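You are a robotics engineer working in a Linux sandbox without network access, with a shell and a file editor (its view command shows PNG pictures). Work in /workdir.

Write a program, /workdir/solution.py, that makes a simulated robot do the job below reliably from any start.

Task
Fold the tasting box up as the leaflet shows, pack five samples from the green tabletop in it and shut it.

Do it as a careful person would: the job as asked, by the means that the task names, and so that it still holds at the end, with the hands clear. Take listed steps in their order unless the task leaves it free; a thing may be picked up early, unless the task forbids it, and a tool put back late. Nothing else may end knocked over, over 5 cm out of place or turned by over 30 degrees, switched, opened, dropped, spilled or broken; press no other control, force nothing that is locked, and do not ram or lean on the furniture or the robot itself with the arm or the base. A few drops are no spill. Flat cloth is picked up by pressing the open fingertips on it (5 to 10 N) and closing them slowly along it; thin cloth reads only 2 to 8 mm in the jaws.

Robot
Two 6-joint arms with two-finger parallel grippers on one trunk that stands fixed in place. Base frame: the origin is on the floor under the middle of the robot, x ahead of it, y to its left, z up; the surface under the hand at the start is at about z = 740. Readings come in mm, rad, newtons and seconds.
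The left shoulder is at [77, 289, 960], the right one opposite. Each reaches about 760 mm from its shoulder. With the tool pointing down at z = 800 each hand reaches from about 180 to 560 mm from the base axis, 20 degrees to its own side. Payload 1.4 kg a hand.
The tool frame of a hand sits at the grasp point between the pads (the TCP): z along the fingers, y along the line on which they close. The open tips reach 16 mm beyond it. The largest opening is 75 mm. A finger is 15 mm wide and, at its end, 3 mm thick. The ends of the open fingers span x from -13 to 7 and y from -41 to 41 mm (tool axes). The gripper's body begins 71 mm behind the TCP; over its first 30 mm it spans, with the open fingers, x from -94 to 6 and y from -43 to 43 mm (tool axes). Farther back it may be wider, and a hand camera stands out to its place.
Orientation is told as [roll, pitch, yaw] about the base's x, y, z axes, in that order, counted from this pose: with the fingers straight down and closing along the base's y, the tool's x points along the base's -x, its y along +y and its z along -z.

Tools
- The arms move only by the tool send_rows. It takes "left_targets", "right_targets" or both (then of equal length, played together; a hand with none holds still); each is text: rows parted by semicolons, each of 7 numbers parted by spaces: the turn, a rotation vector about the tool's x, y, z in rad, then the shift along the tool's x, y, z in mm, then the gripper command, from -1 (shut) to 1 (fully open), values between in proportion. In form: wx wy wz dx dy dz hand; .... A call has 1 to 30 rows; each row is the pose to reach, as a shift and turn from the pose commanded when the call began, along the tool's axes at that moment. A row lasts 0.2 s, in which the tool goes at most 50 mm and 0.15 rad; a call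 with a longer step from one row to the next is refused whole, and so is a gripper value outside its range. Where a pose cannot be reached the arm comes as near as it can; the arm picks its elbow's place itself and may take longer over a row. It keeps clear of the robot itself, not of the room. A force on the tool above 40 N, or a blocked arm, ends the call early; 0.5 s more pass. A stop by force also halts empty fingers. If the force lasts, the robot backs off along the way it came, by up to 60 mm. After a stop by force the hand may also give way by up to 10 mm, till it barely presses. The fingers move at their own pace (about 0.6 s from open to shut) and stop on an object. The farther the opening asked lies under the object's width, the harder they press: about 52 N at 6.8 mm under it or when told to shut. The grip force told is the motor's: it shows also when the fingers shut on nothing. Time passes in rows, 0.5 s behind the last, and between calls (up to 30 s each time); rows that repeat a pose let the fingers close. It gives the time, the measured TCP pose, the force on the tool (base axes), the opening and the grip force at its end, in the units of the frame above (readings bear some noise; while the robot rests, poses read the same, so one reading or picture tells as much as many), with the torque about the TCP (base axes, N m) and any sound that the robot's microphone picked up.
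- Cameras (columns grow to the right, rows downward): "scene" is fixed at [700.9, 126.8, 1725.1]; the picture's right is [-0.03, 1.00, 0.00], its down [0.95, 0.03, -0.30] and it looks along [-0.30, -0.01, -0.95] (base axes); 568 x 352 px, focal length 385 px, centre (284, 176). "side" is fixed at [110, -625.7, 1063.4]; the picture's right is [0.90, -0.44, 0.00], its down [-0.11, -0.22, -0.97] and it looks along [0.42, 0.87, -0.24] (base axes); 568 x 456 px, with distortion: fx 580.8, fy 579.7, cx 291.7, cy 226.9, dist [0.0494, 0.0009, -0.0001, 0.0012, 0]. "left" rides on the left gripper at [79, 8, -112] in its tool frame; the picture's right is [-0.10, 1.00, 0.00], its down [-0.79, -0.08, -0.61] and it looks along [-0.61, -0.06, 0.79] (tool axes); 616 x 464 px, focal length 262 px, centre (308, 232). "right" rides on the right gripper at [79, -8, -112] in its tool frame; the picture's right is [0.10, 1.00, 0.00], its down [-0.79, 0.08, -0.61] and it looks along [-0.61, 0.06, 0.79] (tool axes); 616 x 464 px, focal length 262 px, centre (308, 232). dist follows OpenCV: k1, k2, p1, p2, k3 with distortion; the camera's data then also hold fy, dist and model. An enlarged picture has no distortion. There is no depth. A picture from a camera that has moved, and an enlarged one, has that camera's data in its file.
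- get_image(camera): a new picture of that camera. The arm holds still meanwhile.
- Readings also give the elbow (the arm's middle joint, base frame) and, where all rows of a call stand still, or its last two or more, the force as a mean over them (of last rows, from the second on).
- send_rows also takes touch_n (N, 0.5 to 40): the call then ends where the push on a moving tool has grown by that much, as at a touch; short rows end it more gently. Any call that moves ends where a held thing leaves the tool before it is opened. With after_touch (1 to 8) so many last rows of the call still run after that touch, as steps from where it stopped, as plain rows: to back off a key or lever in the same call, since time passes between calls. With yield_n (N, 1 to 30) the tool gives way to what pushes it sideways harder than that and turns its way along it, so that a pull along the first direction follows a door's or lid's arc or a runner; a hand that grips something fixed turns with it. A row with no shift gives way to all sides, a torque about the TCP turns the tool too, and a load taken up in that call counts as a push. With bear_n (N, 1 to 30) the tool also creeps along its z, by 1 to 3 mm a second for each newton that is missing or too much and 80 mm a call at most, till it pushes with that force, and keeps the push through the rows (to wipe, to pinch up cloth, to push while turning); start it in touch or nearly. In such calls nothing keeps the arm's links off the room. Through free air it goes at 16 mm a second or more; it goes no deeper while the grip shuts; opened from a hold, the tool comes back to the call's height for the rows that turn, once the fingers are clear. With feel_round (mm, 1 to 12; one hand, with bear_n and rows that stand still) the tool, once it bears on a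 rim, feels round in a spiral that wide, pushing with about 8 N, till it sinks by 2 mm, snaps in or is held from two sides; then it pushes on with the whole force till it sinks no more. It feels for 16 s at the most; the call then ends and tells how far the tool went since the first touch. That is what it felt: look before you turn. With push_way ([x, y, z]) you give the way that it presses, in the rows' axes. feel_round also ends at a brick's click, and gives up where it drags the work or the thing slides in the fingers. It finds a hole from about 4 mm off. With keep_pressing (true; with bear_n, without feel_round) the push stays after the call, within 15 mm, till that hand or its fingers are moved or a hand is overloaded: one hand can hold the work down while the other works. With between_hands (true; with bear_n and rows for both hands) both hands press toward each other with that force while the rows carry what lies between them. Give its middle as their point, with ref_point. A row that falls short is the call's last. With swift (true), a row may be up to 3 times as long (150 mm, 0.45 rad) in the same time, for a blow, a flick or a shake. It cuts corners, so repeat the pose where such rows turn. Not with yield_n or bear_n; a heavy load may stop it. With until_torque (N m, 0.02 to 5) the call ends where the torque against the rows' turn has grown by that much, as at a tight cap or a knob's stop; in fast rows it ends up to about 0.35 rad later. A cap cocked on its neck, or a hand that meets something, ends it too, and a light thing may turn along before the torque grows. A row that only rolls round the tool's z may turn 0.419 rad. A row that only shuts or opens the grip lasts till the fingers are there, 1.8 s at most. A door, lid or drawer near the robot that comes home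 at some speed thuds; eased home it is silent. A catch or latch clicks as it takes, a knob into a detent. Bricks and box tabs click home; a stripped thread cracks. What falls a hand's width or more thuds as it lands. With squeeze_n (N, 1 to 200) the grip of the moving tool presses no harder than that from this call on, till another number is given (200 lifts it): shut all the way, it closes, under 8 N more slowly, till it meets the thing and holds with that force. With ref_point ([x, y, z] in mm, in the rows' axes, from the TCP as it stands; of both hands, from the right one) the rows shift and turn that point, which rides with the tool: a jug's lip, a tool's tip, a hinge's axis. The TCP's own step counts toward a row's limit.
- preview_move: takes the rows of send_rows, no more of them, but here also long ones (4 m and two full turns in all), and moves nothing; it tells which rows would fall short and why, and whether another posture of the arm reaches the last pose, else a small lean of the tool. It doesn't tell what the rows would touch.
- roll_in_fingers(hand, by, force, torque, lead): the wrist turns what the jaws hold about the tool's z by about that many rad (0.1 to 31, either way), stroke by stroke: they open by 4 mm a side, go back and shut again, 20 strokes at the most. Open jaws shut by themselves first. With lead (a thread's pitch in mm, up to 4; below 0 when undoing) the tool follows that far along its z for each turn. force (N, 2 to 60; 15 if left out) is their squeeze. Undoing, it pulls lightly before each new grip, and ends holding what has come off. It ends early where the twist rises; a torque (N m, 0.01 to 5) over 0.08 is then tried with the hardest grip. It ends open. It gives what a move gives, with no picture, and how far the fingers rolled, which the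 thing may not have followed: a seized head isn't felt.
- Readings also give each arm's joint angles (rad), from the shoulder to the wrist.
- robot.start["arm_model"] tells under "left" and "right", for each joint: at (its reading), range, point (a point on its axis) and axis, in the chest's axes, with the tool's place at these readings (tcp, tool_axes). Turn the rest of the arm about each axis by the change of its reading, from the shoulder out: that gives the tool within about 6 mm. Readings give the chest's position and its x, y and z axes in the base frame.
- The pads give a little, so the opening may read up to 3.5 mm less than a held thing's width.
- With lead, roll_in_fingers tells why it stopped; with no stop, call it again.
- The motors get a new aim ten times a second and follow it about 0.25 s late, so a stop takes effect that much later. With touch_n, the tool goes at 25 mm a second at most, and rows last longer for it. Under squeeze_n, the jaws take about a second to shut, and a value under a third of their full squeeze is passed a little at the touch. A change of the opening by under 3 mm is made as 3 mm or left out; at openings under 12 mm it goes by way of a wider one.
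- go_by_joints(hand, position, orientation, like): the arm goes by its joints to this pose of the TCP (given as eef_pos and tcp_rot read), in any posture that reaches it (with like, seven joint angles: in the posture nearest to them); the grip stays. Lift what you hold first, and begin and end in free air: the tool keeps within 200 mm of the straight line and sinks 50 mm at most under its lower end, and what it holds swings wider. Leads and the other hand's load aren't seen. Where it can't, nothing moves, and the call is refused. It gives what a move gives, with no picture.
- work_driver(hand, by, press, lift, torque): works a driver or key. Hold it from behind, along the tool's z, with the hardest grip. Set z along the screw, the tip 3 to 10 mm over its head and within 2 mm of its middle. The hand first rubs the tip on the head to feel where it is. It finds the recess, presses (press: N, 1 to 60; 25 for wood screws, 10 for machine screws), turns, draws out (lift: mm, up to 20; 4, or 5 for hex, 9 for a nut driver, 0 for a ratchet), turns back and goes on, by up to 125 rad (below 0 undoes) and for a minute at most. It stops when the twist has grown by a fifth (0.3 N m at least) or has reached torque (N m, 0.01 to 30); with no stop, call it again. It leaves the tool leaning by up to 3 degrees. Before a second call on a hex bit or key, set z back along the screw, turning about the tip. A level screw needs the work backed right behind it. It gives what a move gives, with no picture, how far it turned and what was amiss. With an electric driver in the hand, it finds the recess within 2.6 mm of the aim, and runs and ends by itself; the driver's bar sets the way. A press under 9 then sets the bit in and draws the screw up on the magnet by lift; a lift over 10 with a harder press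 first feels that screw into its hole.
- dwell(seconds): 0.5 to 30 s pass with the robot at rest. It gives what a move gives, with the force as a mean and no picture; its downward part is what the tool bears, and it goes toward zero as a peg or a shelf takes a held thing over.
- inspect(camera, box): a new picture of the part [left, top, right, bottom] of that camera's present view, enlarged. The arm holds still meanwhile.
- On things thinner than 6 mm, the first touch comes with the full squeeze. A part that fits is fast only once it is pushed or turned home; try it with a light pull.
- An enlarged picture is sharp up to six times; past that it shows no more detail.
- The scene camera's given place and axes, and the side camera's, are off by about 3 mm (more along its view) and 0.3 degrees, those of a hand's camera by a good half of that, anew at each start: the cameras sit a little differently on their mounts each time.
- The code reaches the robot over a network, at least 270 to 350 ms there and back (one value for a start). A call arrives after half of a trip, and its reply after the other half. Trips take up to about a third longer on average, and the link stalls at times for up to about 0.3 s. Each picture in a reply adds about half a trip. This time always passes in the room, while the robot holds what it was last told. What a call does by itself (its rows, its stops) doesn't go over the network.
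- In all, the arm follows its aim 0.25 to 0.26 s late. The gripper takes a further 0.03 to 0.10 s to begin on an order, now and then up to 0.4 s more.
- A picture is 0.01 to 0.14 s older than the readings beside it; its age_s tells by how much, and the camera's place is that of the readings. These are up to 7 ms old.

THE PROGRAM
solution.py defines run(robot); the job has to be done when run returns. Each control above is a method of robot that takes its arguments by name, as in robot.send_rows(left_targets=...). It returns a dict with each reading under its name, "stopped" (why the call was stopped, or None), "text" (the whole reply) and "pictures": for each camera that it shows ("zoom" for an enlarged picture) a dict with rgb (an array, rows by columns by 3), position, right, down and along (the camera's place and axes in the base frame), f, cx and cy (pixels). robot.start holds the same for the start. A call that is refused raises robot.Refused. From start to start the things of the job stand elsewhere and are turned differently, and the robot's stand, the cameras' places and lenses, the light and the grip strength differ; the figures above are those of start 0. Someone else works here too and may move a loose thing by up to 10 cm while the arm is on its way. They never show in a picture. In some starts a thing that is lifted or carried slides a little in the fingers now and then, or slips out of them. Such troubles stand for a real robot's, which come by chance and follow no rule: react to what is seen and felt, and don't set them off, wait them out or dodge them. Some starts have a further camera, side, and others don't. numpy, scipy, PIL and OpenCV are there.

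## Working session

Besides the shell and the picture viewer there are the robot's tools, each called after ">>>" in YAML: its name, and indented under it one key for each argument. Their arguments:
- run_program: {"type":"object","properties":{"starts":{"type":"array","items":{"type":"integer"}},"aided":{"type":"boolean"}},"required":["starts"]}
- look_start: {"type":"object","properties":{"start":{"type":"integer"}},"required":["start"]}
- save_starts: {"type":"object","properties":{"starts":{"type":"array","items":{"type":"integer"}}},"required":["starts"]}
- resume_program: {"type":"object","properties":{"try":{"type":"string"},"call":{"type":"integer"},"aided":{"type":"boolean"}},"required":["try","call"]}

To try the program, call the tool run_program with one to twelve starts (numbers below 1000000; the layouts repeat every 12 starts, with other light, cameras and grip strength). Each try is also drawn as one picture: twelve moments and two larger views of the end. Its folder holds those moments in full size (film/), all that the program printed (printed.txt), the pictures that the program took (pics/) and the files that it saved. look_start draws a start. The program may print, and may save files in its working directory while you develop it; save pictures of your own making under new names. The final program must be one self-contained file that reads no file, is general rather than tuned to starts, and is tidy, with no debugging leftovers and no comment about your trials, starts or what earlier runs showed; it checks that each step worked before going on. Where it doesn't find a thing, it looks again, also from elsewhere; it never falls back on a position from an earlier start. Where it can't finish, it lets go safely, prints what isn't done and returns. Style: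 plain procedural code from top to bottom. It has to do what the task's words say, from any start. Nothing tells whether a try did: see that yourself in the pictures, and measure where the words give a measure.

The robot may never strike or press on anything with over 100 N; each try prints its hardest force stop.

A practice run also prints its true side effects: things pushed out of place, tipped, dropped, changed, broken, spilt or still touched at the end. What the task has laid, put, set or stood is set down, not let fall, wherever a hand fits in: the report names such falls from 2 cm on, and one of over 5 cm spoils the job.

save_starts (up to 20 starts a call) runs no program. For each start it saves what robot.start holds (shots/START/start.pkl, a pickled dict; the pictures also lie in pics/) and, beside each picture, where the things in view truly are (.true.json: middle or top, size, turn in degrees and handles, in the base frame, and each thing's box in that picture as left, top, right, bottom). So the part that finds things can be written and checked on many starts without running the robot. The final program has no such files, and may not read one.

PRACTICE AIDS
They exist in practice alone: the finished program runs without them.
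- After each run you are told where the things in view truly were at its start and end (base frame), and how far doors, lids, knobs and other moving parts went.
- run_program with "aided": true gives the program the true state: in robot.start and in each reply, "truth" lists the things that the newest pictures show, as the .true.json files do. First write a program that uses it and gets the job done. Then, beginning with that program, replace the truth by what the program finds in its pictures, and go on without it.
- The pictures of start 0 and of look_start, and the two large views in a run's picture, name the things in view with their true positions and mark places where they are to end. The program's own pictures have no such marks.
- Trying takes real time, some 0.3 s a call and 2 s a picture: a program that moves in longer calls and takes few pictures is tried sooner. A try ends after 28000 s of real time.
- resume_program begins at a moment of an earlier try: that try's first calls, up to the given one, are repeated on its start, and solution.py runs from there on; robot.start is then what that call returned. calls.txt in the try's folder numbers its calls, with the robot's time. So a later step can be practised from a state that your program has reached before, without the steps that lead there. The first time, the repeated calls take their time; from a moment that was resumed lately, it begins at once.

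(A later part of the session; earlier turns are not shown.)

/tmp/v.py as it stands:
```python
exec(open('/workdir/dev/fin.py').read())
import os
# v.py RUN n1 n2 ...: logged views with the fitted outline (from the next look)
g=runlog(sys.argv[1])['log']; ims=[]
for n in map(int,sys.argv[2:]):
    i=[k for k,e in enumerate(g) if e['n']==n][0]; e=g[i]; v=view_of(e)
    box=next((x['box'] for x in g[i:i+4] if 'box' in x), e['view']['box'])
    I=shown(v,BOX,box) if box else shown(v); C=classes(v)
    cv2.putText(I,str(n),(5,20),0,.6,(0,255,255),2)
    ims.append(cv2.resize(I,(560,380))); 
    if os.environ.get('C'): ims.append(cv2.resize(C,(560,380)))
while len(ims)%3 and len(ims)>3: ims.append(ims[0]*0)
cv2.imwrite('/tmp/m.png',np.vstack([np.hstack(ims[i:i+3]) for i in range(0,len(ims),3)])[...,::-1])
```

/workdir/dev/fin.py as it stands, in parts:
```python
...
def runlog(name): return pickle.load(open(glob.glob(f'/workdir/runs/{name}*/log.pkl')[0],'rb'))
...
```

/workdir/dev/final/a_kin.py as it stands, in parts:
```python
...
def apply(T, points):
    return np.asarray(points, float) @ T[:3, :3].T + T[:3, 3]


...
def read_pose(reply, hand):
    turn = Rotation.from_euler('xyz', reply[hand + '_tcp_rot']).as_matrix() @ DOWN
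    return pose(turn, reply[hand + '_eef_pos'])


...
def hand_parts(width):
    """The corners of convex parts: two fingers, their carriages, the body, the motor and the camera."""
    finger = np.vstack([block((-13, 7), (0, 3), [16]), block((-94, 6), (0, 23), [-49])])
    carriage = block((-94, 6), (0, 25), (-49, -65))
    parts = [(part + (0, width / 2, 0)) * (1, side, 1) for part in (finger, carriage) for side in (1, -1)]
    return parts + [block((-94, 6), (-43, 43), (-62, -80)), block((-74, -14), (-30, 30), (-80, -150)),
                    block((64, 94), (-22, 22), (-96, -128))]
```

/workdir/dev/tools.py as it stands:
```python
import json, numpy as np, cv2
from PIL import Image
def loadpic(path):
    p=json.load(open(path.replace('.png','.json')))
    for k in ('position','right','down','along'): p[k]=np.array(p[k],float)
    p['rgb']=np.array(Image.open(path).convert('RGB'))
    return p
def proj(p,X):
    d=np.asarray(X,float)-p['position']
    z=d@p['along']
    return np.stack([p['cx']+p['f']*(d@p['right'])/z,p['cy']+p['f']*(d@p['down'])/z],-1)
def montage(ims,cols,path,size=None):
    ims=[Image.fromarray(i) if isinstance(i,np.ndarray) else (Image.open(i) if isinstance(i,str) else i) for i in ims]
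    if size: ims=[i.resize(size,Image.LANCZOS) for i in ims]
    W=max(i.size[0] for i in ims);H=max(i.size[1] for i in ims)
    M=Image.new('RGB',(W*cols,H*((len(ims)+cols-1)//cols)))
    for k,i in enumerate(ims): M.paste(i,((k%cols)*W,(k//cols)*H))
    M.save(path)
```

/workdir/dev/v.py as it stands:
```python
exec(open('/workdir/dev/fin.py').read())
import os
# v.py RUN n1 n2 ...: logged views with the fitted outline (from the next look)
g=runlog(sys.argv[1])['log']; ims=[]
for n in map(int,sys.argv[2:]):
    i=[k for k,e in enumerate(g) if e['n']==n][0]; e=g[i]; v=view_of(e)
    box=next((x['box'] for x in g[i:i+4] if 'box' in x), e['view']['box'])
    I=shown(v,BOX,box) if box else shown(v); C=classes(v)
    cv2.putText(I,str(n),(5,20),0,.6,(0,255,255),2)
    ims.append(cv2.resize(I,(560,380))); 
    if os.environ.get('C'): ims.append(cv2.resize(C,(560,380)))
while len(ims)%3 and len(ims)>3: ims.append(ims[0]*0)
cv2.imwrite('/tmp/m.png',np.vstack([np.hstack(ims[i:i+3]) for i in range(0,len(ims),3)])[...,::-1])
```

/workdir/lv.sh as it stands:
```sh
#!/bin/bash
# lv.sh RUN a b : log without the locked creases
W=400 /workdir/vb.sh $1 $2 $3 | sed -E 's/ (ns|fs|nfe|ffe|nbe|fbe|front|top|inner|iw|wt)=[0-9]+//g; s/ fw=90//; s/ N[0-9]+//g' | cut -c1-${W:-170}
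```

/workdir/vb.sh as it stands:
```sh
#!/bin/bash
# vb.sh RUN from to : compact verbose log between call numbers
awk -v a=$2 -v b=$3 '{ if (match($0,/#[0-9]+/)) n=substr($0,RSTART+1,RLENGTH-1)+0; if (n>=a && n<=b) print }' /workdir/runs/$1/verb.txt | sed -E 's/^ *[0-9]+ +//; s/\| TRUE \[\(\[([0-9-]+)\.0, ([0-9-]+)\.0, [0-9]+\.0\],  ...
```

```bash
cd /workdir; W=250 ./lv.sh 061_start14 336 440 | cut -c1-250 | head -90
```

```text
#336 checkpoint r[-47 -73 78] e[5 0 0] F[-1 -1 -4] w35.6 |430,75,0 [(339, -158, 751, -73), (242, -139, 751, -70), (460, -127, 751, -93), (410, -180, 751, -86), (515, -108, 751, -90)]
==== #336 pack_samples
#337 find_samples r[-139 -562 196] e[-2 -2 1] F[-1 2 -4] w74.6 |430,75,0 [(339, -158, 751, -73), (242, -139, 751, -70), (460, -127, 751, -93), (410, -180, 751, -86), (515, -108, 751, -90)]
samples [[456, -121, -3], [239, -135, 19], [509, -104, 0], [336, -153, 18], [405, -175, 3]]
#339 look_at_sample r[-184 -217 56] e[0 -1 0] F[0 0 3] w54.6 |430,75,0 [(339, -158, 751, -73), (242, -139, 751, -70), (460, -127, 751, -93), (410, -180, 751, -86), (515, -108, 751, -90)]
#340 sample [239, -135, 21] |430,75,0 [(339, -158, 751, -73), (242, -139, 751, -70), (460, -127, 751, -93), (410, -180, 751, -86), (515, -108, 751, -90)]
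#341 settle r[-183 -216 39] e[0 1 0] F[0 -1 2] w54.6 |430,75,0 [(339, -158, 751, -73), (242, -139, 751, -70), (460, -127, 751, -93), (410, -180, 751, -86), (515, -108, 751, -90)]
#342 pack_one r[-185 -216 9] e[-1 1 -2] F[1 -1 3] w27.2 |430,75,0 [(339, -158, 751, -73), (242, -139, 751, -69), (460, -127, 751, -93), (410, -180, 751, -86), (515, -108, 751, -90)]
#343 holds_sample r[50 4 73] e[-4 2 -5] F[-10 -10 -2] w25.4 |430,75,0 [(480, 76, 814, -92), (339, -158, 751, -73), (460, -127, 751, -93), (410, -180, 751, -86), (515, -108, 751, -90)]
#345 look r moved 4: back=40 lid=-2 flap=59 nw=93 fw=94 x=429 y=81 yaw=1 |430,75,0 [(480, 75, 814, -93), (339, -158, 751, -73), (460, -127, 751, -93), (410, -180, 751, -86), (515, -108, 751, -90)]
#346 settle r[51 2 66] e[-3 0 -6] F[-8 -8 -1] w25.4 |430,75,0 [(484, 79, 807, -91), (339, -158, 751, -73), (460, -127, 751, -93), (410, -180, 751, -86), (515, -108, 751, -90)]
#347 settle r[53 3 73] e[-1 1 1] F[-13 -11 -2] w25.4 |430,75,0 [(485, 80, 813, -91), (339, -158, 751, -73), (460, -127, 751, -93), (410, -180, 751, -86), (515, -108, 751, -90)]
#348 holds_sample r[51 1 33] e[-3 -1 1] F[1 2 3] w25.4 |430,75,0 [(483, 79, 774, -91), (339, -158, 751, -73), (460, -127, 751, -93), (410, -180, 751, -86), (515, -108, 751, -90)]
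#349 pack_one r[68 3 82] e[6 1 4] F[-8 -6 0] w30.6 |430,75,0 [(497, 80, 754, -92), (339, -158, 751, -73), (460, -127, 751, -93), (410, -180, 751, -86), (515, -108, 751, -90)]
#350 look_at_sample r[-96 -236 55] e[-1 -3 2] F[0 1 2] w54.6 |430,75,0 [(497, 80, 754, -92), (339, -158, 751, -73), (460, -127, 751, -93), (410, -180, 751, -86), (515, -108, 751, -90)]
#351 sample [338, -154, 16] |430,75,0 [(497, 80, 754, -92), (339, -158, 751, -73), (460, -127, 751, -93), (410, -180, 751, -86), (515, -108, 751, -90)]
#352 settle r[-94 -235 37] e[-1 -1 1] F[0 0 3] w54.6 |430,75,0 [(497, 80, 754, -92), (339, -158, 751, -73), (460, -127, 751, -93), (410, -180, 751, -86), (515, -108, 751, -90)]
#353 pack_one r[-95 -234 6] e[-1 -1 -2] F[0 0 4] w24.6 |430,75,0 [(497, 80, 754, -92), (339, -158, 751, -75), (460, -127, 751, -93), (410, -180, 751, -86), (515, -108, 751, -90)]
#354 holds_sample r[24 4 77] e[-1 2 -1] F[-9 -9 -2] w24.6 |430,75,0 [(497, 80, 754, -92), (454, 83, 822, -88), (460, -127, 751, -93), (410, -180, 751, -86), (515, -108, 751, -90)]
#356 look r moved 4: back=37 lid=-2 flap=64 nw=93 fw=95 x=433 y=81 yaw=1 |430,75,0 [(497, 80, 754, -92), (452, 82, 821, -89), (460, -127, 751, -93), (410, -180, 751, -86), (515, -108, 751, -90)]
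#357 settle r[23 1 69] e[-2 -1 -3] F[-10 -7 -2] w24.6 |430,75,0 [(497, 80, 754, -92), (459, 80, 814, -89), (460, -127, 751, -93), (410, -180, 751, -86), (515, -108, 751, -90)]
#358 settle r[25 2 72] e[0 0 0] F[-12 -10 -2] w24.6 |430,75,0 [(497, 80, 754, -92), (461, 81, 816, -89), (460, -127, 751, -93), (410, -180, 751, -86), (515, -108, 751, -90)]
#359 holds_sample r[24 1 31] e[-1 -1 -1] F[0 1 2] w24.6 |430,75,0 [(497, 80, 754, -92), (459, 79, 775, -89), (460, -127, 751, -93), (410, -180, 751, -86), (515, -108, 751, -90)]
#360 pack_one r[40 5 79] e[7 3 1] F[0 1 -3] w31.2 |430,75,0 [(504, 81, 754, -85), (470, 80, 754, -89), (460, -127, 751, -93), (410, -180, 751, -86), (515, -108, 751, -90)]
#361 look_at_sample r[-33 -258 56] e[2 -2 3] F[1 0 3] w52.3 |430,75,0 [(504, 81, 754, -85), (470, 80, 754, -89), (460, -127, 751, -93), (410, -180, 751, -86), (515, -108, 751, -90)]
#362 sample [407, -175, 4] |430,75,0 [(504, 81, 754, -85), (470, 80, 754, -89), (460, -127, 751, -93), (410, -180, 751, -86), (515, -108, 751, -90)]
#363 settle r[-34 -257 35] e[-1 -2 -1] F[0 0 2] w52.3 |430,75,0 [(504, 81, 754, -85), (470, 80, 754, -89), (460, -127, 751, -93), (410, -180, 751, -86), (515, -108, 751, -90)]
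#364 pack_one r[-33 -256 7] e[0 -1 -1] F[1 2 4] w24.4 |430,75,0 [(504, 81, 754, -85), (470, 80, 754, -89), (460, -127, 751, -93), (408, -180, 751, -86), (515, -108, 751, -90)]
#365 holds_sample r[-6 11 76] e[-2 9 -2] F[-10 -8 -1] w24.4 |430,75,0 [(504, 81, 754, -85), (470, 80, 754, -89), (429, 90, 821, -87), (460, -127, 751, -93), (515, -108, 751, -90)]
#367 look r moved 1: back=36 lid=-2 flap=66 nw=93 fw=94 x=434 y=80 yaw=1 |430,75,0 [(504, 81, 754, -85), (470, 80, 754, -89), (426, 89, 820, -88), (460, -127, 751, -93), (515, -108, 751, -90)]
#368 settle r[-9 10 69] e[-5 8 -3] F[2 2 2] w24.4 |430,75,0 [(504, 81, 754, -85), (470, 80, 754, -89), (428, 88, 814, -89), (460, -127, 751, -93), (515, -108, 751, -90)]
#369 settle r[0 -4 67] e[4 -6 -5] F[8 7 -2] w24.4 |430,75,0 [(504, 81, 754, -85), (470, 80, 754, -89), (436, 74, 811, -89), (460, -127, 751, -93), (515, -108, 751, -90)]
#370 settle r[-3 1 71] e[1 -1 -1] F[-1 -2 -5] w24.4 |430,75,0 [(504, 81, 754, -85), (470, 80, 754, -89), (433, 78, 814, -89), (460, -127, 751, -93), (515, -108, 751, -90)]
#371 holds_sample r[-7 -1 36] e[-3 -3 4] F[0 0 3] w24.4 |430,75,0 [(504, 81, 754, -85), (470, 80, 754, -89), (430, 76, 779, -90), (460, -127, 751, -93), (515, -108, 751, -90)]
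#372 pack_one r[7 1 80] e[3 -1 2] F[-1 1 -4] w31.2 |430,75,0 [(504, 81, 754, -85), (473, 80, 754, -86), (438, 78, 754, -89), (460, -127, 751, -93), (515, -108, 751, -90)]
#373 look_at_sample r[21 -206 54] e[5 -4 1] F[-1 0 4] w50.2 |430,75,0 [(504, 81, 754, -85), (473, 80, 754, -86), (438, 78, 754, -89), (460, -127, 751, -93), (515, -108, 751, -90)]
#374 sample [459, -122, -5] |430,75,0 [(504, 81, 754, -85), (473, 80, 754, -86), (438, 78, 754, -89), (460, -127, 751, -93), (515, -108, 751, -90)]
#375 settle r[21 -203 36] e[2 -2 0] F[0 -1 3] w50.2 |430,75,0 [(504, 81, 754, -85), (473, 80, 754, -86), (438, 78, 754, -89), (460, -127, 751, -93), (515, -108, 751, -90)]
#376 settle r[18 -202 33] e[-1 0 -3] F[5 0 0] w50.2 |430,75,0 [(504, 81, 754, -85), (473, 80, 754, -86), (438, 78, 754, -89), (460, -127, 751, -93), (515, -108, 751, -90)]
#377 settle r[16 -203 33] e[-2 -1 -3] F[-1 -1 -2] w50.2 |430,75,0 [(504, 81, 754, -85), (473, 80, 754, -86), (438, 78, 754, -89), (460, -127, 751, -93), (515, -108, 751, -90)]
#378 settle r[20 -201 37] e[2 0 1] F[-4 -2 -2] w50.2 |430,75,0 [(504, 81, 754, -85), (473, 80, 754, -86), (438, 78, 754, -89), (460, -127, 751, -93), (515, -108, 751, -90)]
#379 pack_one r[20 -200 12] e[1 2 4] F[0 -1 4] w24.4 |430,75,0 [(504, 81, 754, -85), (473, 80, 754, -86), (438, 78, 754, -89), (460, -126, 751, -95), (515, -108, 751, -90)]
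#380 holds_sample r[-34 4 76] e[-1 2 -2] F[-8 -7 -1] w24.4 |430,75,0 [(504, 81, 754, -85), (473, 80, 754, -86), (438, 78, 754, -89), (401, 80, 816, -86), (515, -108, 751, -90)]
#384 let_go r[-28 -16 119] e[3 -1 -1] F[-2 1 -2] w46.1 |430,75,0 [(504, 81, 754, -85), (473, 80, 754, -86), (438, 78, 754, -89), (397, 78, 754, -86), (515, -108, 751, -90)]
#385 put_in l[-151 404 192] e[-5 1 -3] F[0 1 -1] w74.8 r[-162 -557 195] e[2 0 0] F[5 -4 2] w75 |430,75,0 [(504, 81, 754, -85), (473, 80, 754, -86), (438, 78, 754, -89), (397, 78, 754, -86), (515, -108, 751, -90)]
#386 look r moved 8: back=38 lid=-2 flap=58 nw=93 fw=93 x=426 y=77 yaw=-0 |430,75,0 [(504, 81, 754, -85), (473, 80, 754, -86), (438, 78, 754, -89), (397, 78, 754, -86), (515, -108, 751, -90)]
#387 settle r[-36 4 70] e[-3 2 -2] F[-6 -7 1] w75 |430,75,0 [(504, 81, 754, -85), (473, 80, 754, -86), (438, 78, 754, -89), (397, 78, 754, -86), (515, -108, 751, -90)]
#388 settle r[-33 2 72] e[0 0 0] F[-7 -7 0] w75 |430,75,0 [(504, 81, 754, -85), (473, 80, 754, -86), (438, 78, 754, -89), (397, 78, 754, -86), (515, -108, 751, -90)]
#389 holds_sample r[-34 1 32] e[-1 -1 0] F[0 1 2] w75 |430,75,0 [(504, 81, 754, -85), (473, 80, 754, -86), (438, 78, 754, -89), (397, 78, 754, -86), (515, -108, 751, -90)]
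#390 pack_one r[-29 5 79] e[4 3 1] F[-1 0 -4] w49 |430,75,0 [(504, 81, 754, -85), (473, 80, 754, -86), (438, 78, 754, -89), (397, 78, 754, -86), (515, -108, 751, -90)]
#391 find_samples r[-144 -557 194] e[1 0 -1] F[5 -5 1] w75 |430,75,0 [(504, 81, 754, -85), (473, 80, 754, -86), (438, 78, 754, -89), (397, 78, 754, -86), (515, -108, 751, -90)]
#393 find_samples r[-93 -276 230] e[3 1 0] F[5 1 2] w75 |430,75,0 [(504, 81, 754, -85), (473, 80, 754, -86), (438, 78, 754, -89), (397, 78, 754, -86), (515, -108, 751, -90)]
#396 find_samples r[7 -192 232] e[3 4 2] F[-6 -5 -3] w75 |430,75,0 [(504, 81, 754, -85), (473, 80, 754, -86), (438, 78, 754, -89), (397, 78, 754, -86), (515, -108, 751, -90)]
samples [[509, -104, 0], [350, 246, -10], [525, 44, 9]]
#399 look_at_sample r[83 -180 50] e[-1 0 -3] F[-1 1 4] w55 |430,75,0 [(504, 81, 754, -85), (473, 80, 754, -86), (438, 78, 754, -89), (397, 78, 754, -86), (515, -108, 751, -90)]
#400 sample [513, -103, -1] |430,75,0 [(504, 81, 754, -85), (473, 80, 754, -86), (438, 78, 754, -89), (397, 78, 754, -86), (515, -108, 751, -90)]
#401 settle r[82 -180 30] e[-5 0 -6] F[-5 -2 1] w55 |430,75,0 [(504, 81, 754, -85), (473, 80, 754, -86), (438, 78, 754, -89), (397, 78, 754, -86), (515, -108, 751, -90)]
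#402 settle r[92 -180 40] e[4 0 4] F[-10 -3 1] w55 |430,75,0 [(504, 81, 754, -85), (473, 80, 754, -86), (438, 78, 754, -89), (397, 78, 754, -86), (515, -108, 751, -90)]
#403 settle r[88 -181 33] e[0 -1 -3] F[10 4 -2] w55 |430,75,0 [(504, 81, 754, -85), (473, 80, 754, -86), (438, 78, 754, -89), (397, 78, 754, -86), (515, -108, 751, -90)]
#404 settle r[87 -182 33] e[-1 -2 -3] F[-2 -1 -4] w55 |430,75,0 [(504, 81, 754, -85), (473, 80, 754, -86), (438, 78, 754, -89), (397, 78, 754, -86), (515, -108, 751, -90)]
#405 pack_one r[87 -180 10] e[0 0 2] F[-6 -2 3] w24.6 |430,75,0 [(504, 81, 754, -85), (473, 80, 754, -86), (438, 78, 754, -89), (397, 78, 754, -86), (517, -108, 751, -91)]
#406 holds_sample r[-39 7 70] e[-6 5 -8] F[6 7 0] w24.6 |430,75,0 [(504, 81, 754, -85), (473, 80, 754, -86), (438, 78, 754, -89), (397, 78, 754, -86), (389, 80, 812, -87)]
#408 look r moved 3: back=37 lid=-2 flap=62 nw=93 fw=93 x=429 y=79 yaw=0 |430,75,0 [(504, 81, 754, -85), (473, 80, 754, -86), (438, 78, 754, -89), (397, 78, 754, -86), (389, 80, 812, -88)]
#409 settle r[-38 8 67] e[-5 6 -5] F[-8 -7 -1] w24.6 |430,75,0 [(504, 81, 754, -85), (473, 80, 754, -86), (438, 78, 754, -89), (397, 78, 754, -86), (394, 84, 809, -88)]
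#410 settle r[-31 -3 67] e[2 -5 -5] F[-3 -2 -3] w24.6 |430,75,0 [(504, 81, 754, -85), (473, 80, 754, -86), (438, 78, 754, -89), (397, 78, 754, -86), (401, 72, 808, -88)]
#411 settle r[-34 1 70] e[-1 -1 -2] F[-5 -5 -2] w24.6 |430,75,0 [(504, 81, 754, -85), (473, 80, 754, -86), (438, 78, 754, -89), (397, 78, 754, -86), (399, 76, 812, -89)]
#412 settle r[-33 2 73] e[0 0 1] F[-6 -7 -1] w24.6 |430,75,0 [(504, 81, 754, -85), (473, 80, 754, -86), (438, 78, 754, -89), (397, 78, 754, -86), (400, 76, 814, -89)]
#413 holds_sample r[-35 -1 36] e[-2 -3 4] F[1 1 1] w24.6 |430,75,0 [(504, 81, 754, -85), (473, 80, 754, -86), (438, 78, 754, -89), (397, 78, 754, -86), (397, 74, 777, -89)]
#414 pack_one r[-18 7 88] e[7 5 10] F[-1 0 -4] w31.2 |430,75,0 [(504, 81, 754, -85), (473, 80, 754, -86), (440, 78, 754, -90), (397, 78, 754, -86), (417, 84, 772, -88)]
#415 look_at_sample r[-83 167 45] e[-4 -1 -5] F[1 2 2] w0 |430,75,0 [(504, 81, 754, -85), (473, 81, 754, -86), (440, 78, 754, -90), (397, 78, 754, -86), (417, 84, 772, -88)]
#417 let_go r[-87 153 105] e[-1 1 -5] F[-2 -1 -3] w22 |430,72,2 [(503, 81, 754, -82), (472, 80, 754, -84), (441, 76, 754, -88), (394, 74, 754, -83), (416, 82, 771, -86)]
#418 look moved 7: back=32 lid=-2 flap=57 nw=92 fw=92 x=423 y=75 yaw=2 |430,72,2 [(503, 81, 754, -82), (472, 80, 754, -84), (441, 76, 754, -88), (394, 74, 754, -83), (416, 82, 771, -86)]
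#419 find_samples r[-164 -547 194] e[0 2 -1] F[5 -4 1] w75 |430,72,2 [(503, 81, 754, -82), (472, 80, 754, -84), (441, 76, 754, -88), (394, 74, 754, -83), (416, 82, 771, -86)]
samples [[336, 256, -5], [522, 94, 1]]
#422 look_at_sample r[-79 186 50] e[2 2 0] F[-4 -5 4] w0 |428,73,3 [(502, 82, 754, -82), (471, 81, 754, -83), (440, 77, 754, -88), (393, 74, 754, -82), (415, 83, 770, -85)]
#424 let_go r[-96 151 114] e[3 1 4] F[0 3 -3] w22 |425,72,5 [(499, 85, 754, -79), (467, 82, 754, -81), (437, 77, 754, -86), (389, 72, 754, -80), (412, 81, 769, -83)]
#425 look moved 5: back=28 lid=-2 flap=56 nw=92 fw=92 x=419 y=74 yaw=5 |425,72,5 [(499, 85, 754, -79), (467, 82, 754, -81), (437, 77, 754, -86), (389, 72, 754, -80), (412, 81, 769, -83)]
#427 find_samples r[-189 -547 196] e[-3 -7 1] F[6 -3 1] w75 |425,72,5 [(499, 85, 754, -79), (467, 82, 754, -81), (437, 77, 754, -86), (389, 72, 754, -80), (412, 81, 769, -83)]
samples [[516, 99, 188]]
#429 look_at_sample r[97 18 52] e[-2 3 2] F[2 2 3] w0 |425,72,5 [(499, 85, 754, -79), (467, 82, 754, -81), (437, 77, 754, -86), (389, 72, 754, -80), (412, 81, 769, -83)]
#431 let_go r[88 13 107] e[0 5 -3] F[-7 -5 -1] w22 |425,72,5 [(499, 85, 754, -79), (467, 82, 754, -81), (438, 77, 754, -86), (389, 72, 754, -80), (412, 81, 769, -83)]
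#432 look moved 0: back=27 lid=-2 flap=57 nw=92 fw=92 x=418 y=75 yaw=5 |425,72,5 [(499, 85, 754, -79), (467, 82, 754, -81), (438, 77, 754, -86), (389, 72, 754, -80), (412, 81, 769, -83)]
#433 find_samples r[-185 -543 195] e[1 -2 0] F[4 -4 1] w74.8 |425,72,5 [(499, 85, 754, -79), (467, 82, 754, -81), (438, 77, 754, -86), (389, 72, 754, -80), (412, 81, 769, -83)]
samples [[516, 99, 188]]
#435 look_at_sample r[97 20 50] e[-2 5 0] F[2 2 3] w0 |425,72,5 [(499, 85, 754, -79), (468, 82, 754, -81), (438, 77, 754, -86), (389, 72, 754, -80), (412, 81, 769, -83)]
#437 let_go r[89 15 115] e[1 8 5] F[-12 -8 -1] w22 |427,73,5 [(500, 85, 754, -79), (468, 82, 754, -81), (440, 77, 754, -86), (390, 72, 754, -80), (413, 82, 768, -83)]
#438 look moved 1: back=27 lid=-2 flap=56 nw=92 fw=92 x=420 y=74 yaw=5 |427,73,5 [(500, 85, 754, -79), (468, 82, 754, -81), (440, 77, 754, -86), (390, 72, 754, -80), (413, 82, 768, -83)]
#439 find_samples r[-189 -543 192] e[-2 -3 -3] F[5 -4 2] w74.8 |427,73,5 [(500, 85, 754, -79), (468, 82, 754, -81), (440, 77, 754, -86), (390, 72, 754, -80), (413, 82, 768, -83)]
```

View /workdir/runs/061_start14/film.png

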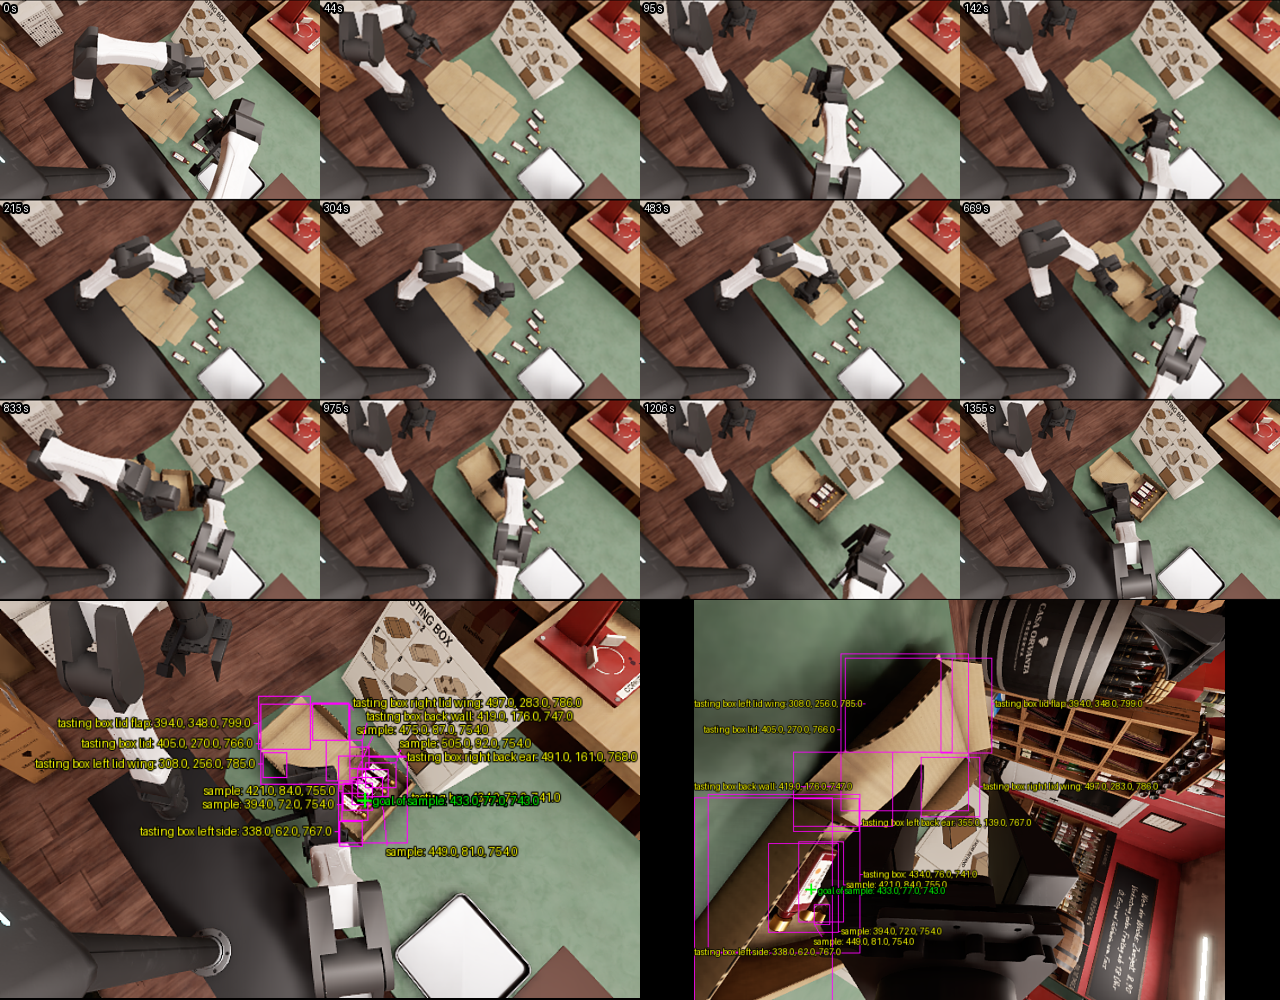

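```bash
cd /workdir; W=250 ./lv.sh 061_start16 345 375 | grep -v settle | cut -c1-230 | head -24; echo; grep -n "STOP\|^ *[0-9]* samples" runs/061_start15/verb.txt | cut -c1-250
```

```text
#345 holds_sample r[-7 0 29] e[-3 -2 -3] F[1 0 2] w24.5 |421,90,0 [(497, 93, 754, -86), (462, 91, 754, -91), (419, 88, 771, -90), (540, -306, 751, -108), (471, -257, 751, -91)]
#346 pack_one r[8 5 78] e[4 3 0] F[0 1 -2] w31.2 |421,90,0 [(497, 93, 754, -86), (464, 91, 754, -89), (428, 94, 754, -89), (540, -306, 751, -108), (471, -257, 751, -91)]
#347 look_at_sample r[39 -349 53] e[-1 -3 0] F[0 0 3] w55.2 |421,90,0 [(497, 93, 754, -86), (464, 91, 754, -89), (428, 94, 754, -89), (540, -306, 751, -108), (471, -257, 751, -91)]
#348 sample [469, -259, -2] |421,90,0 [(497, 93, 754, -86), (464, 91, 754, -89), (428, 94, 754, -89), (540, -306, 751, -108), (471, -257, 751, -91)]
#351 pack_one r[41 -347 8] e[1 0 0] F[1 -1 4] w24.8 |421,90,0 [(497, 93, 754, -86), (464, 91, 754, -89), (428, 94, 754, -89), (540, -306, 751, -108), (471, -257, 751, -91)]
#352 holds_sample r[-41 8 75] e[-8 6 -3] F[-9 -8 -1] w24.8 |421,90,0 [(497, 93, 754, -86), (464, 91, 754, -89), (428, 94, 754, -89), (384, 97, 819, -86), (540, -306, 751, -108)]
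#354 look r moved 5: back=38 flap=55 nw=91 fw=93 x=421 y=87 yaw=-1 |421,90,0 [(497, 93, 754, -86), (464, 91, 754, -89), (428, 94, 754, -89), (386, 98, 820, -86), (540, -306, 751, -108)]
#357 holds_sample r[-35 -1 34] e[-2 -3 2] F[0 0 3] w24.5 |421,90,0 [(497, 93, 754, -86), (464, 91, 754, -89), (428, 94, 754, -89), (386, 89, 778, -88), (540, -306, 751, -108)]
#358 pack_one r[-19 3 80] e[6 1 2] F[-1 1 -4] w31.2 |421,90,0 [(497, 93, 754, -86), (464, 91, 754, -89), (433, 95, 754, -85), (398, 90, 754, -89), (540, -306, 751, -108)]
#359 look_at_sample r[118 -402 52] e[-1 -10 -1] F[0 0 3] w55.2 |421,90,0 [(497, 93, 754, -86), (464, 91, 754, -89), (433, 95, 754, -85), (398, 90, 754, -89), (540, -306, 751, -108)]
#360 sample [538, -309, -19] |421,90,0 [(497, 93, 754, -86), (464, 91, 754, -89), (433, 95, 754, -85), (398, 90, 754, -89), (540, -306, 751, -108)]
#365 pack_one r[120 -395 6] e[-1 0 -2] F[1 0 3] w24.5 |421,90,0 [(497, 93, 754, -86), (464, 91, 754, -89), (433, 95, 754, -85), (398, 90, 754, -89), (539, -306, 751, -109)]
#366 send_rows STOP stopped in row 11 (right hand): the held thing left the tool; the commanded pose is now the measured one {'stopped in row 11 (right hand)': 'the held thing left the tool; the commanded pose is now the measured 
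#367 let_go r[57 -148 119] e[4 2 0] F[0 1 -3] w22 |421,90,0 [(497, 93, 754, -86), (464, 91, 754, -89), (433, 95, 754, -85), (398, 90, 754, -89), (566, -134, 780, 42)]
#368 look moved 2: back=39 flap=53 nw=91 fw=93 x=420 y=87 yaw=-1 |421,90,0 [(497, 93, 754, -86), (464, 91, 754, -89), (433, 95, 754, -85), (398, 90, 754, -89), (566, -134, 780, 42)]
#370 find_samples r[-131 -569 193] e[0 0 -2] F[6 -4 1] w75 |421,90,0 [(497, 93, 754, -86), (464, 91, 754, -89), (433, 95, 754, -85), (398, 90, 754, -89), (566, -134, 780, 42)]
samples [[518, 52, 8]]
#372 look_at_sample r[94 -30 50] e[-5 3 0] F[-12 -9 2] w0 |421,90,0 [(497, 93, 754, -86), (464, 91, 754, -89), (433, 95, 754, -85), (398, 90, 754, -89), (566, -134, 780, 42)]
#374 let_go r[89 -33 109] e[-1 7 -1] F[-6 -3 -2] w22 |421,90,0 [(497, 93, 754, -86), (464, 92, 754, -89), (433, 95, 754, -85), (398, 90, 754, -89), (566, -134, 780, 42)]
#375 look moved 1: back=40 flap=51 nw=91 fw=93 x=420 y=87 yaw=-1 |421,90,0 [(497, 93, 754, -86), (464, 92, 754, -89), (433, 95, 754, -85), (398, 90, 754, -89), (566, -134, 780, 42)]

3:   3 samples [[411, -60, 1], [723, 2, -4], [600, -66, -21], [491, -72, -8], [539, -68, -4]]
10: 169 samples [[411, -60, 1], [722, 2, -2], [600, -67, -21], [491, -72, -8], [539, -68, -5]]
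68: 312 #135 send_rows STOP stopped in row 5 (left hand): the force on the tool passed its limit at 40 N (the readings are from after the stop); the commanded pose is now the measured one {'stopped in row 5 (left hand)': 'the force on the tool passed
200: 789 samples [[411, -60, 1], [723, 2, -3], [600, -67, -21], [491, -72, -7], [539, -68, -3]]
251: 978 samples [[411, -60, 2], [723, 2, -4], [600, -67, -21], [491, -72, -8], [539, -68, -4]]
315:1122 samples [[723, 2, -1]]
322:1137 #444 send_rows STOP stopped in row 30 (right hand): the arm was blocked (hand on something outside); the commanded pose is now the measured one {'stopped in row 30 (right hand)': 'the arm was blocked (hand on something outside); the commande
326:1154 samples [[586, -61, -1]]
```

View /workdir/runs/061_start16/film.png

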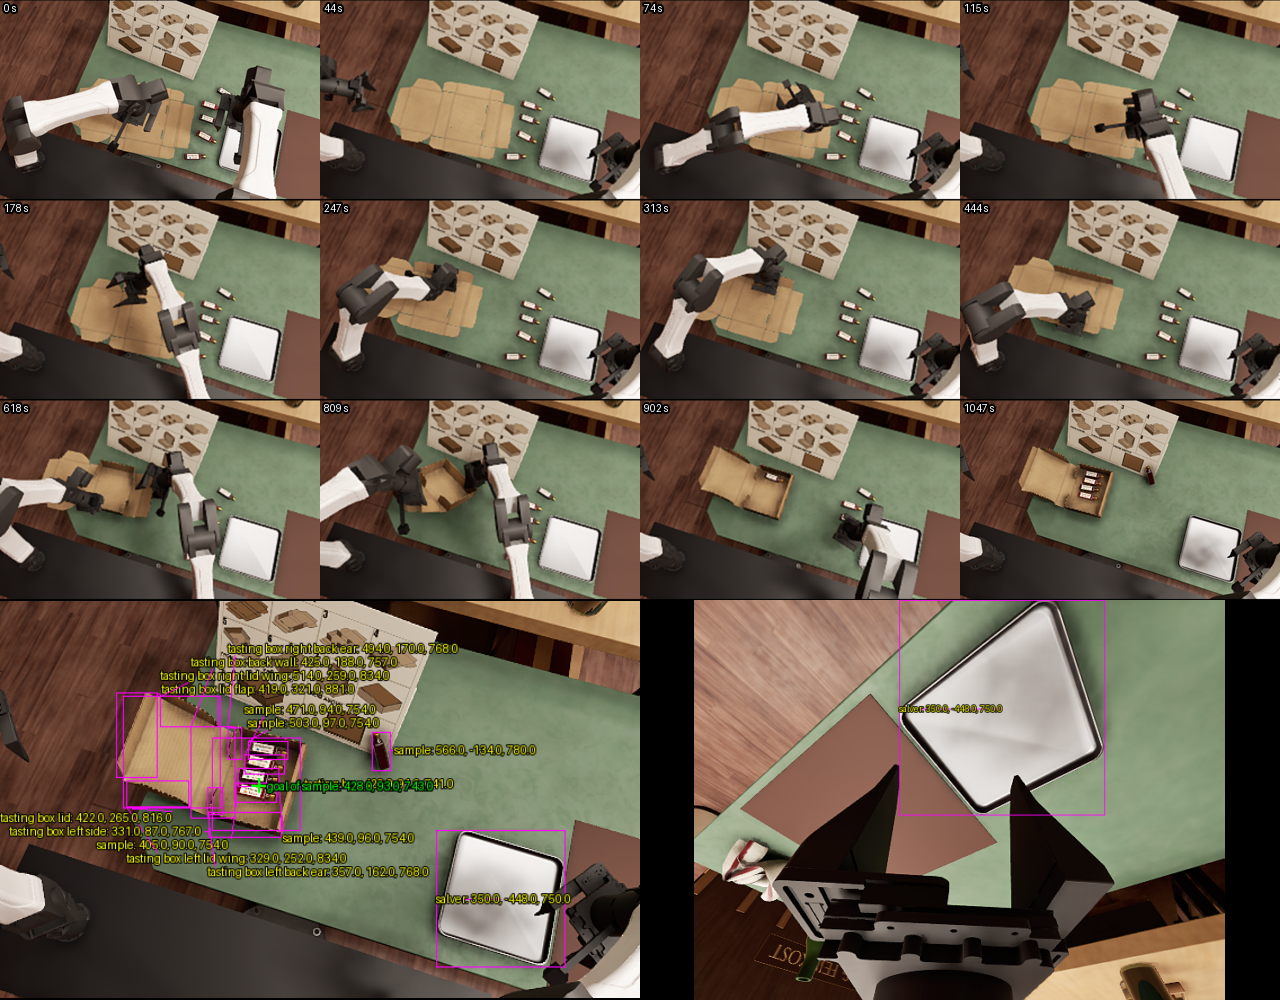

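```bash
cd /workdir; W=250 ./lv.sh 061_start15 432 452 | sed 's/\[(4[0-9][0-9], 1[0-9][0-9], 754.*754, -9[0-9]),/[../' | cut -c1-200; python3 - <<'EOF'
exec(open('dev/fin.py').read())
lg=runlog('061_start15')['log']
for e in lg:
    if 436<=e['n']<=447:
        t=[x for x in e['r'].get('truth',[]) if x['name']=='salver']
        print(e['n'],e['call'],e['r']['right_eef_pos'],e['r']['right_tcp_rot'],e['r']['right_elbow'],[(x['centre'],x.get('size')) for x in t])
EOF
```

```text
#432 settle r[326 -54 39] e[1 2 3] F[6 2 -1] w0 |395,110,-9 [(468, 98, 754, -93), (440, 109, 754, -94), (410, 108, 754, -93), (374, 117, 754, -93), (719, 3, 751, -88)]
#433 settle r[326 -54 41] e[1 2 5] F[7 2 1] w0 |395,110,-9 [(468, 98, 754, -93), (440, 109, 754, -94), (410, 108, 754, -93), (374, 117, 754, -93), (719, 3, 751, -88)]
#435 send_rows {'heard': 'thud'}
#436 find_samples r[-33 -599 193] e[0 -1 -2] F[5 -3 2] w75 |395,110,-9 [(468, 98, 754, -93), (440, 109, 754, -94), (410, 108, 754, -93), (374, 117, 754, -93), (720, 3, 751, -87)]
samples [[723, 2, -1]]
#438 look_at_sample r[331 -51 48] e[-3 5 -2] F[-13 -6 4] w0 |395,110,-9 [(468, 98, 754, -93), (440, 109, 754, -94), (410, 108, 754, -93), (374, 117, 754, -93), (720, 3, 751, -87)]
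#439 sample [719, 1, 4] |395,110,-9 [(468, 98, 754, -93), (440, 109, 754, -94), (410, 108, 754, -93), (374, 117, 754, -93), (720, 3, 751, -87)]
#440 settle r[327 -53 37] e[-2 5 1] F[2 0 3] w0 |395,110,-9 [(468, 98, 754, -93), (440, 109, 754, -94), (410, 108, 754, -93), (374, 117, 754, -93), (720, 3, 751, -87)]
#441 settle r[331 -59 37] e[2 -2 1] F[-1 1 3] w0 |395,110,-9 [(468, 98, 754, -93), (440, 109, 754, -94), (410, 108, 754, -93), (374, 117, 754, -93), (720, 3, 751, -87)]
#442 settle r[331 -59 37] e[2 -2 1] F[2 1 2] w0 |395,110,-9 [(468, 98, 754, -93), (440, 109, 754, -94), (410, 108, 754, -93), (374, 117, 754, -93), (720, 3, 751, -87)]
#443 settle r[329 -57 37] e[0 0 1] F[3 -1 2] w0 |395,110,-9 [(468, 98, 754, -93), (440, 109, 754, -94), (410, 108, 754, -93), (374, 117, 754, -93), (720, 3, 751, -87)]
#444 send_rows STOP stopped in row 30 (right hand): the arm was blocked (hand on something outside); the commanded pose is now the measured one {'stopped in row 30 (right hand)': 'the arm was blocked 
#445 let_go r[167 -164 112] e[1 1 2] F[0 1 -3] w21.6 |395,110,-9 [(468, 98, 754, -93), (440, 109, 754, -94), (410, 108, 754, -93), (374, 117, 754, -93), (582, -60, 751, -86)]
#446 look moved 2: back=37 flap=55 nw=101 fw=94 x=400 y=107 yaw=-9 |395,110,-9 [(468, 98, 754, -93), (440, 109, 754, -94), (410, 108, 754, -93), (374, 117, 754, -93), (582, -60, 751, -86)]
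#448 find_samples r[-28 -598 193] e[0 1 -2] F[6 -4 1] w75 |395,110,-9 [(468, 98, 754, -93), (440, 109, 754, -94), (410, 108, 754, -93), (374, 117, 754, -93), (582, -60, 751, -86)]
samples [[586, -61, -1]]
#450 look_at_sample r[210 -127 71] e[-1 11 15] F[2 2 3] w55 |395,110,-9 [(468, 98, 754, -93), (440, 109, 754, -94), (410, 108, 754, -93), (374, 117, 754, -93), (582, -60, 751, -86)]
#451 sample [586, -63, 3] |395,110,-9 [(468, 98, 754, -93), (440, 109, 754, -94), (410, 108, 754, -93), (374, 117, 754, -93), (582, -60, 751, -86)]
#452 settle r[205 -139 36] e[-5 1 -4] F[3 2 -2] w55 |395,110,-9 [(468, 98, 754, -93), (440, 109, 754, -94), (410, 108, 754, -93), (374, 117, 754, -93), (582, -60, 751, -86)]
436 send_rows [276.8, -467.0, 952.1] [-0.009, 0.059, -0.63] [124.9, -349.0, 1217.1] []Traceback (most recent call last):
  File "<stdin>", line 6, in <module>
KeyError: 'right_eef_pos'
```

View /workdir/runs/061_start15/film.png

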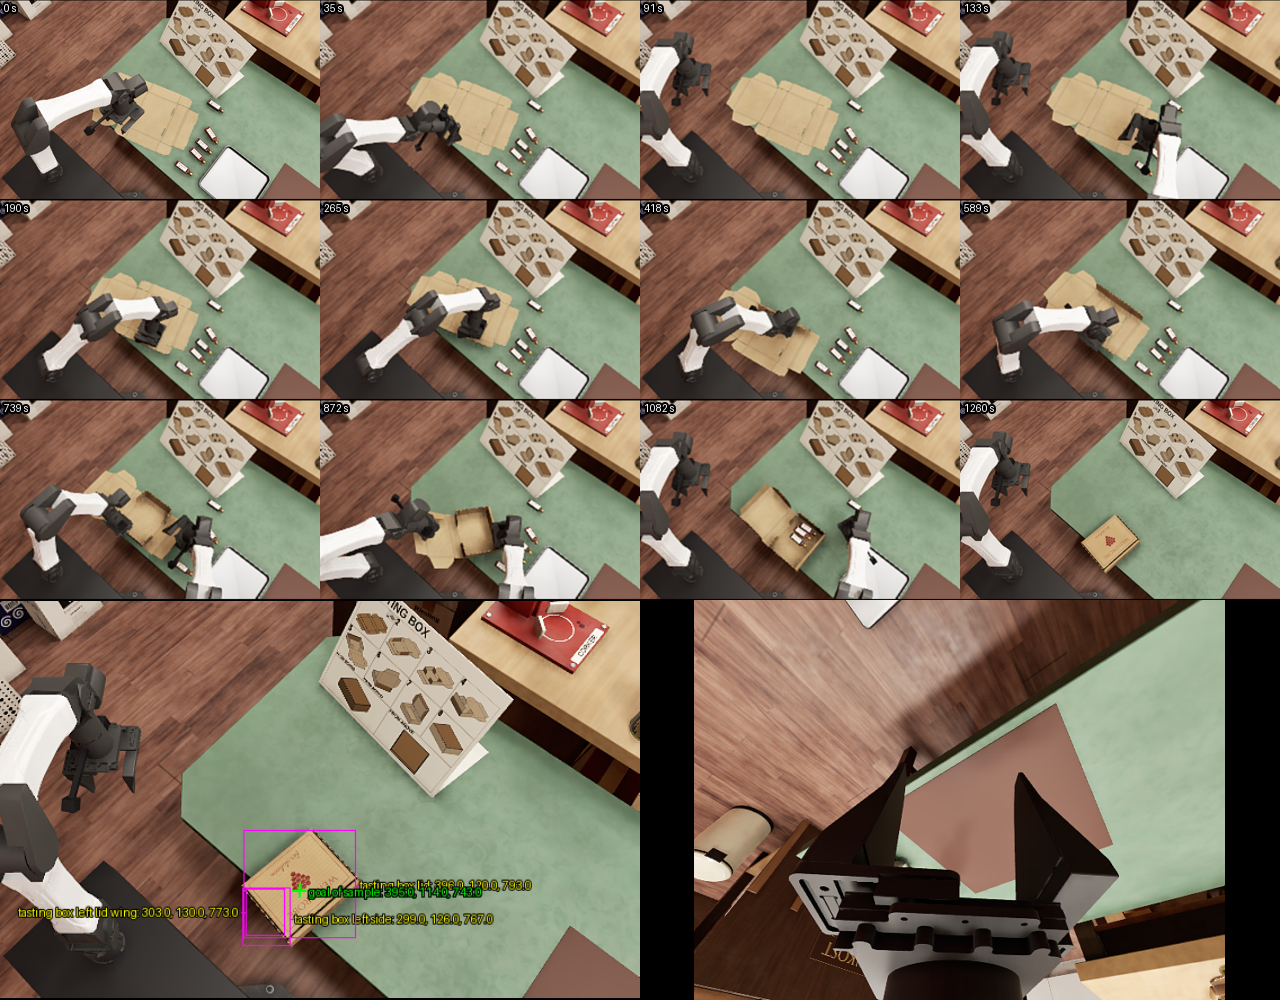

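```bash
cd /workdir; grep -n "def hand_parts" -A22 dev/final/a_kin.py; python3 - <<'EOF'
exec(open('dev/fin.py').read())
lg=runlog('061_start15')['log']
for e in lg:
    if 428<=e['n']<=446 and 'right_eef_pos' in e['r']:
        r=e['r']; T=read_pose(r,'right')
        t=[x for x in r.get('truth',[]) if x['name']=='salver']
        low=[tuple(np.round(min(apply(T,p),key=lambda q:q[2])-(0,0,740)).astype(int).tolist()) for p in hand_parts(0)]
        print(e['n'],e['call'],r['right_eef_pos'],np.round(T[:3,2],2),r['right_elbow'],[(x['centre'],x.get('size')) for x in t],low[2:], r['right_wrist_force'])
EOF
ls runs/061_start15/film; python3 dev/v.py 061_start15 429 431 439
```

```text
176:def hand_parts(width):
177-    """The corners of convex parts: two fingers, their carriages, the body, the motor and the camera."""
178-    finger = np.vstack([block((-13, 7), (0, 3), [16]), block((-94, 6), (0, 23), [-49])])
179-    carriage = block((-94, 6), (0, 25), (-49, -65))
180-    parts = [(part + (0, width / 2, 0)) * (1, side, 1) for part in (finger, carriage) for side in (1, -1)]
181-    return parts + [block((-94, 6), (-43, 43), (-62, -80)), block((-74, -14), (-30, 30), (-80, -150)),
182-                    block((64, 94), (-22, 22), (-96, -128))]
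428 send_rows [718.0, -2.0, 785.9] [ 0.77  0.35 -0.54] [324.9, -203.0, 992.0] [([500.0, -248.0, 750.0], [220.0, 220.0, 20.0])] [(678, -14, 72), (666, -21, 51), (648, -30, 43), (649, -51, 65), (592, 42, 73)] [-13.0, -4.1, 2.9]
430 send_rows [709.8, 3.8, 779.2] [ 0.77  0.35 -0.53] [323.0, -199.8, 999.9] [] [(669, -8, 65), (658, -15, 43), (640, -25, 35), (641, -45, 57), (584, 47, 65)] [11.3, 3.8, -3.1]
431 send_rows [709.3, 8.3, 781.2] [ 0.78  0.36 -0.52] [321.9, -198.1, 1000.1] [] [(668, -4, 66), (657, -11, 45), (639, -20, 36), (640, -41, 58), (583, 52, 66)] [10.5, 3.3, -2.5]
432 send_rows [708.0, 6.3, 776.9] [ 0.78  0.36 -0.52] [321.9, -199.1, 1001.0] [] [(667, -6, 62), (656, -13, 41), (638, -22, 32), (639, -43, 54), (582, 50, 63)] [6.3, 2.3, -0.9]
433 send_rows [709.0, 5.6, 778.3] [ 0.78  0.36 -0.51] [321.9, -199.1, 1001.0] [] [(668, -7, 63), (657, -13, 42), (639, -23, 33), (640, -44, 54), (582, 49, 63)] [6.8, 1.7, 0.6]
434 send_rows [536.2, -33.7, 732.6] [ 0.68  0.46 -0.57] [288.0, -209.8, 1097.1] [] [(499, -52, 20), (488, -60, 0), (471, -73, -8), (477, -93, 14), (406, -10, 26)] [10.2, 13.5, -0.9]
435 send_rows [282.0, -467.8, 950.4] [-0.04  0.02 -1.  ] [124.9, -349.0, 1217.1] [] [(373, -506, 255), (358, -526, 255), (385, -492, 268), (362, -491, 287), (248, -413, 309)] [5.4, -3.5, 2.0]
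436 send_rows [276.8, -467.0, 952.1] [-0.05  0.03 -1.  ] [124.9, -349.0, 1217.1] [] [(370, -503, 255), (355, -524, 255), (381, -489, 268), (358, -488, 287), (243, -414, 312)] [5.2, -2.9, 1.5]
438 send_rows [713.4, 8.7, 785.8] [ 0.76  0.36 -0.54] [324.1, -198.9, 990.9] [] [(673, -4, 72), (662, -11, 51), (644, -21, 43), (645, -42, 64), (587, 50, 74)] [-13.2, -5.7, 4.3]
440 send_rows [709.6, 7.5, 775.2] [ 0.76  0.37 -0.53] [322.9, -199.3, 993.2] [] [(669, -5, 61), (658, -12, 40), (640, -22, 31), (641, -43, 53), (583, 49, 62)] [1.6, 0.1, 3.1]
441 send_rows [713.7, -1.6, 775.0] [ 0.77  0.36 -0.53] [325.0, -203.2, 993.3] [] [(673, -14, 61), (662, -21, 39), (644, -31, 31), (645, -51, 53), (587, 41, 62)] [-0.8, 0.7, 2.8]
442 send_rows [712.7, 0.6, 774.8] [ 0.77  0.36 -0.53] [324.0, -202.0, 993.0] [] [(672, -12, 60), (661, -19, 39), (643, -29, 31), (644, -49, 53), (586, 43, 62)] [1.6, 0.7, 1.5]
443 send_rows [710.9, 4.2, 774.7] [ 0.77  0.36 -0.53] [324.0, -200.9, 993.1] [] [(671, -8, 60), (659, -15, 39), (641, -25, 31), (643, -46, 53), (584, 46, 62)] [2.6, -0.7, 1.5]
444 send_rows [567.1, -64.0, 754.9] [ 0.76  0.36 -0.54] [286.1, -223.0, 1106.9] [] [(527, -77, 41), (516, -84, 20), (497, -93, 12), (499, -114, 33), (441, -22, 44)] [0.9, 0.1, -0.2]
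445 send_rows [533.6, -81.0, 846.6] [ 0.76  0.37 -0.53] [222.0, -248.0, 1176.8] [] [(493, -94, 132), (482, -101, 111), (464, -111, 103), (465, -131, 125), (407, -39, 134)] [0.3, 0.8, -2.7]
00_0s.png
01_35s.png
02_91s.png
03_133s.png
04_190s.png
05_265s.png
06_418s.png
07_589s.png
08_739s.png
09_872s.png
10_1082s.png
11_1260s.pngTraceback (most recent call last):
  File "/workdir/dev/v.py", line 6, in <module>
    i=[k for k,e in enumerate(g) if e['n']==n][0]; e=g[i]; v=view_of(e)
                                                             ~~~~~~~^^^
  File "<string>", line 19, in view_of
KeyError: 'view'
```

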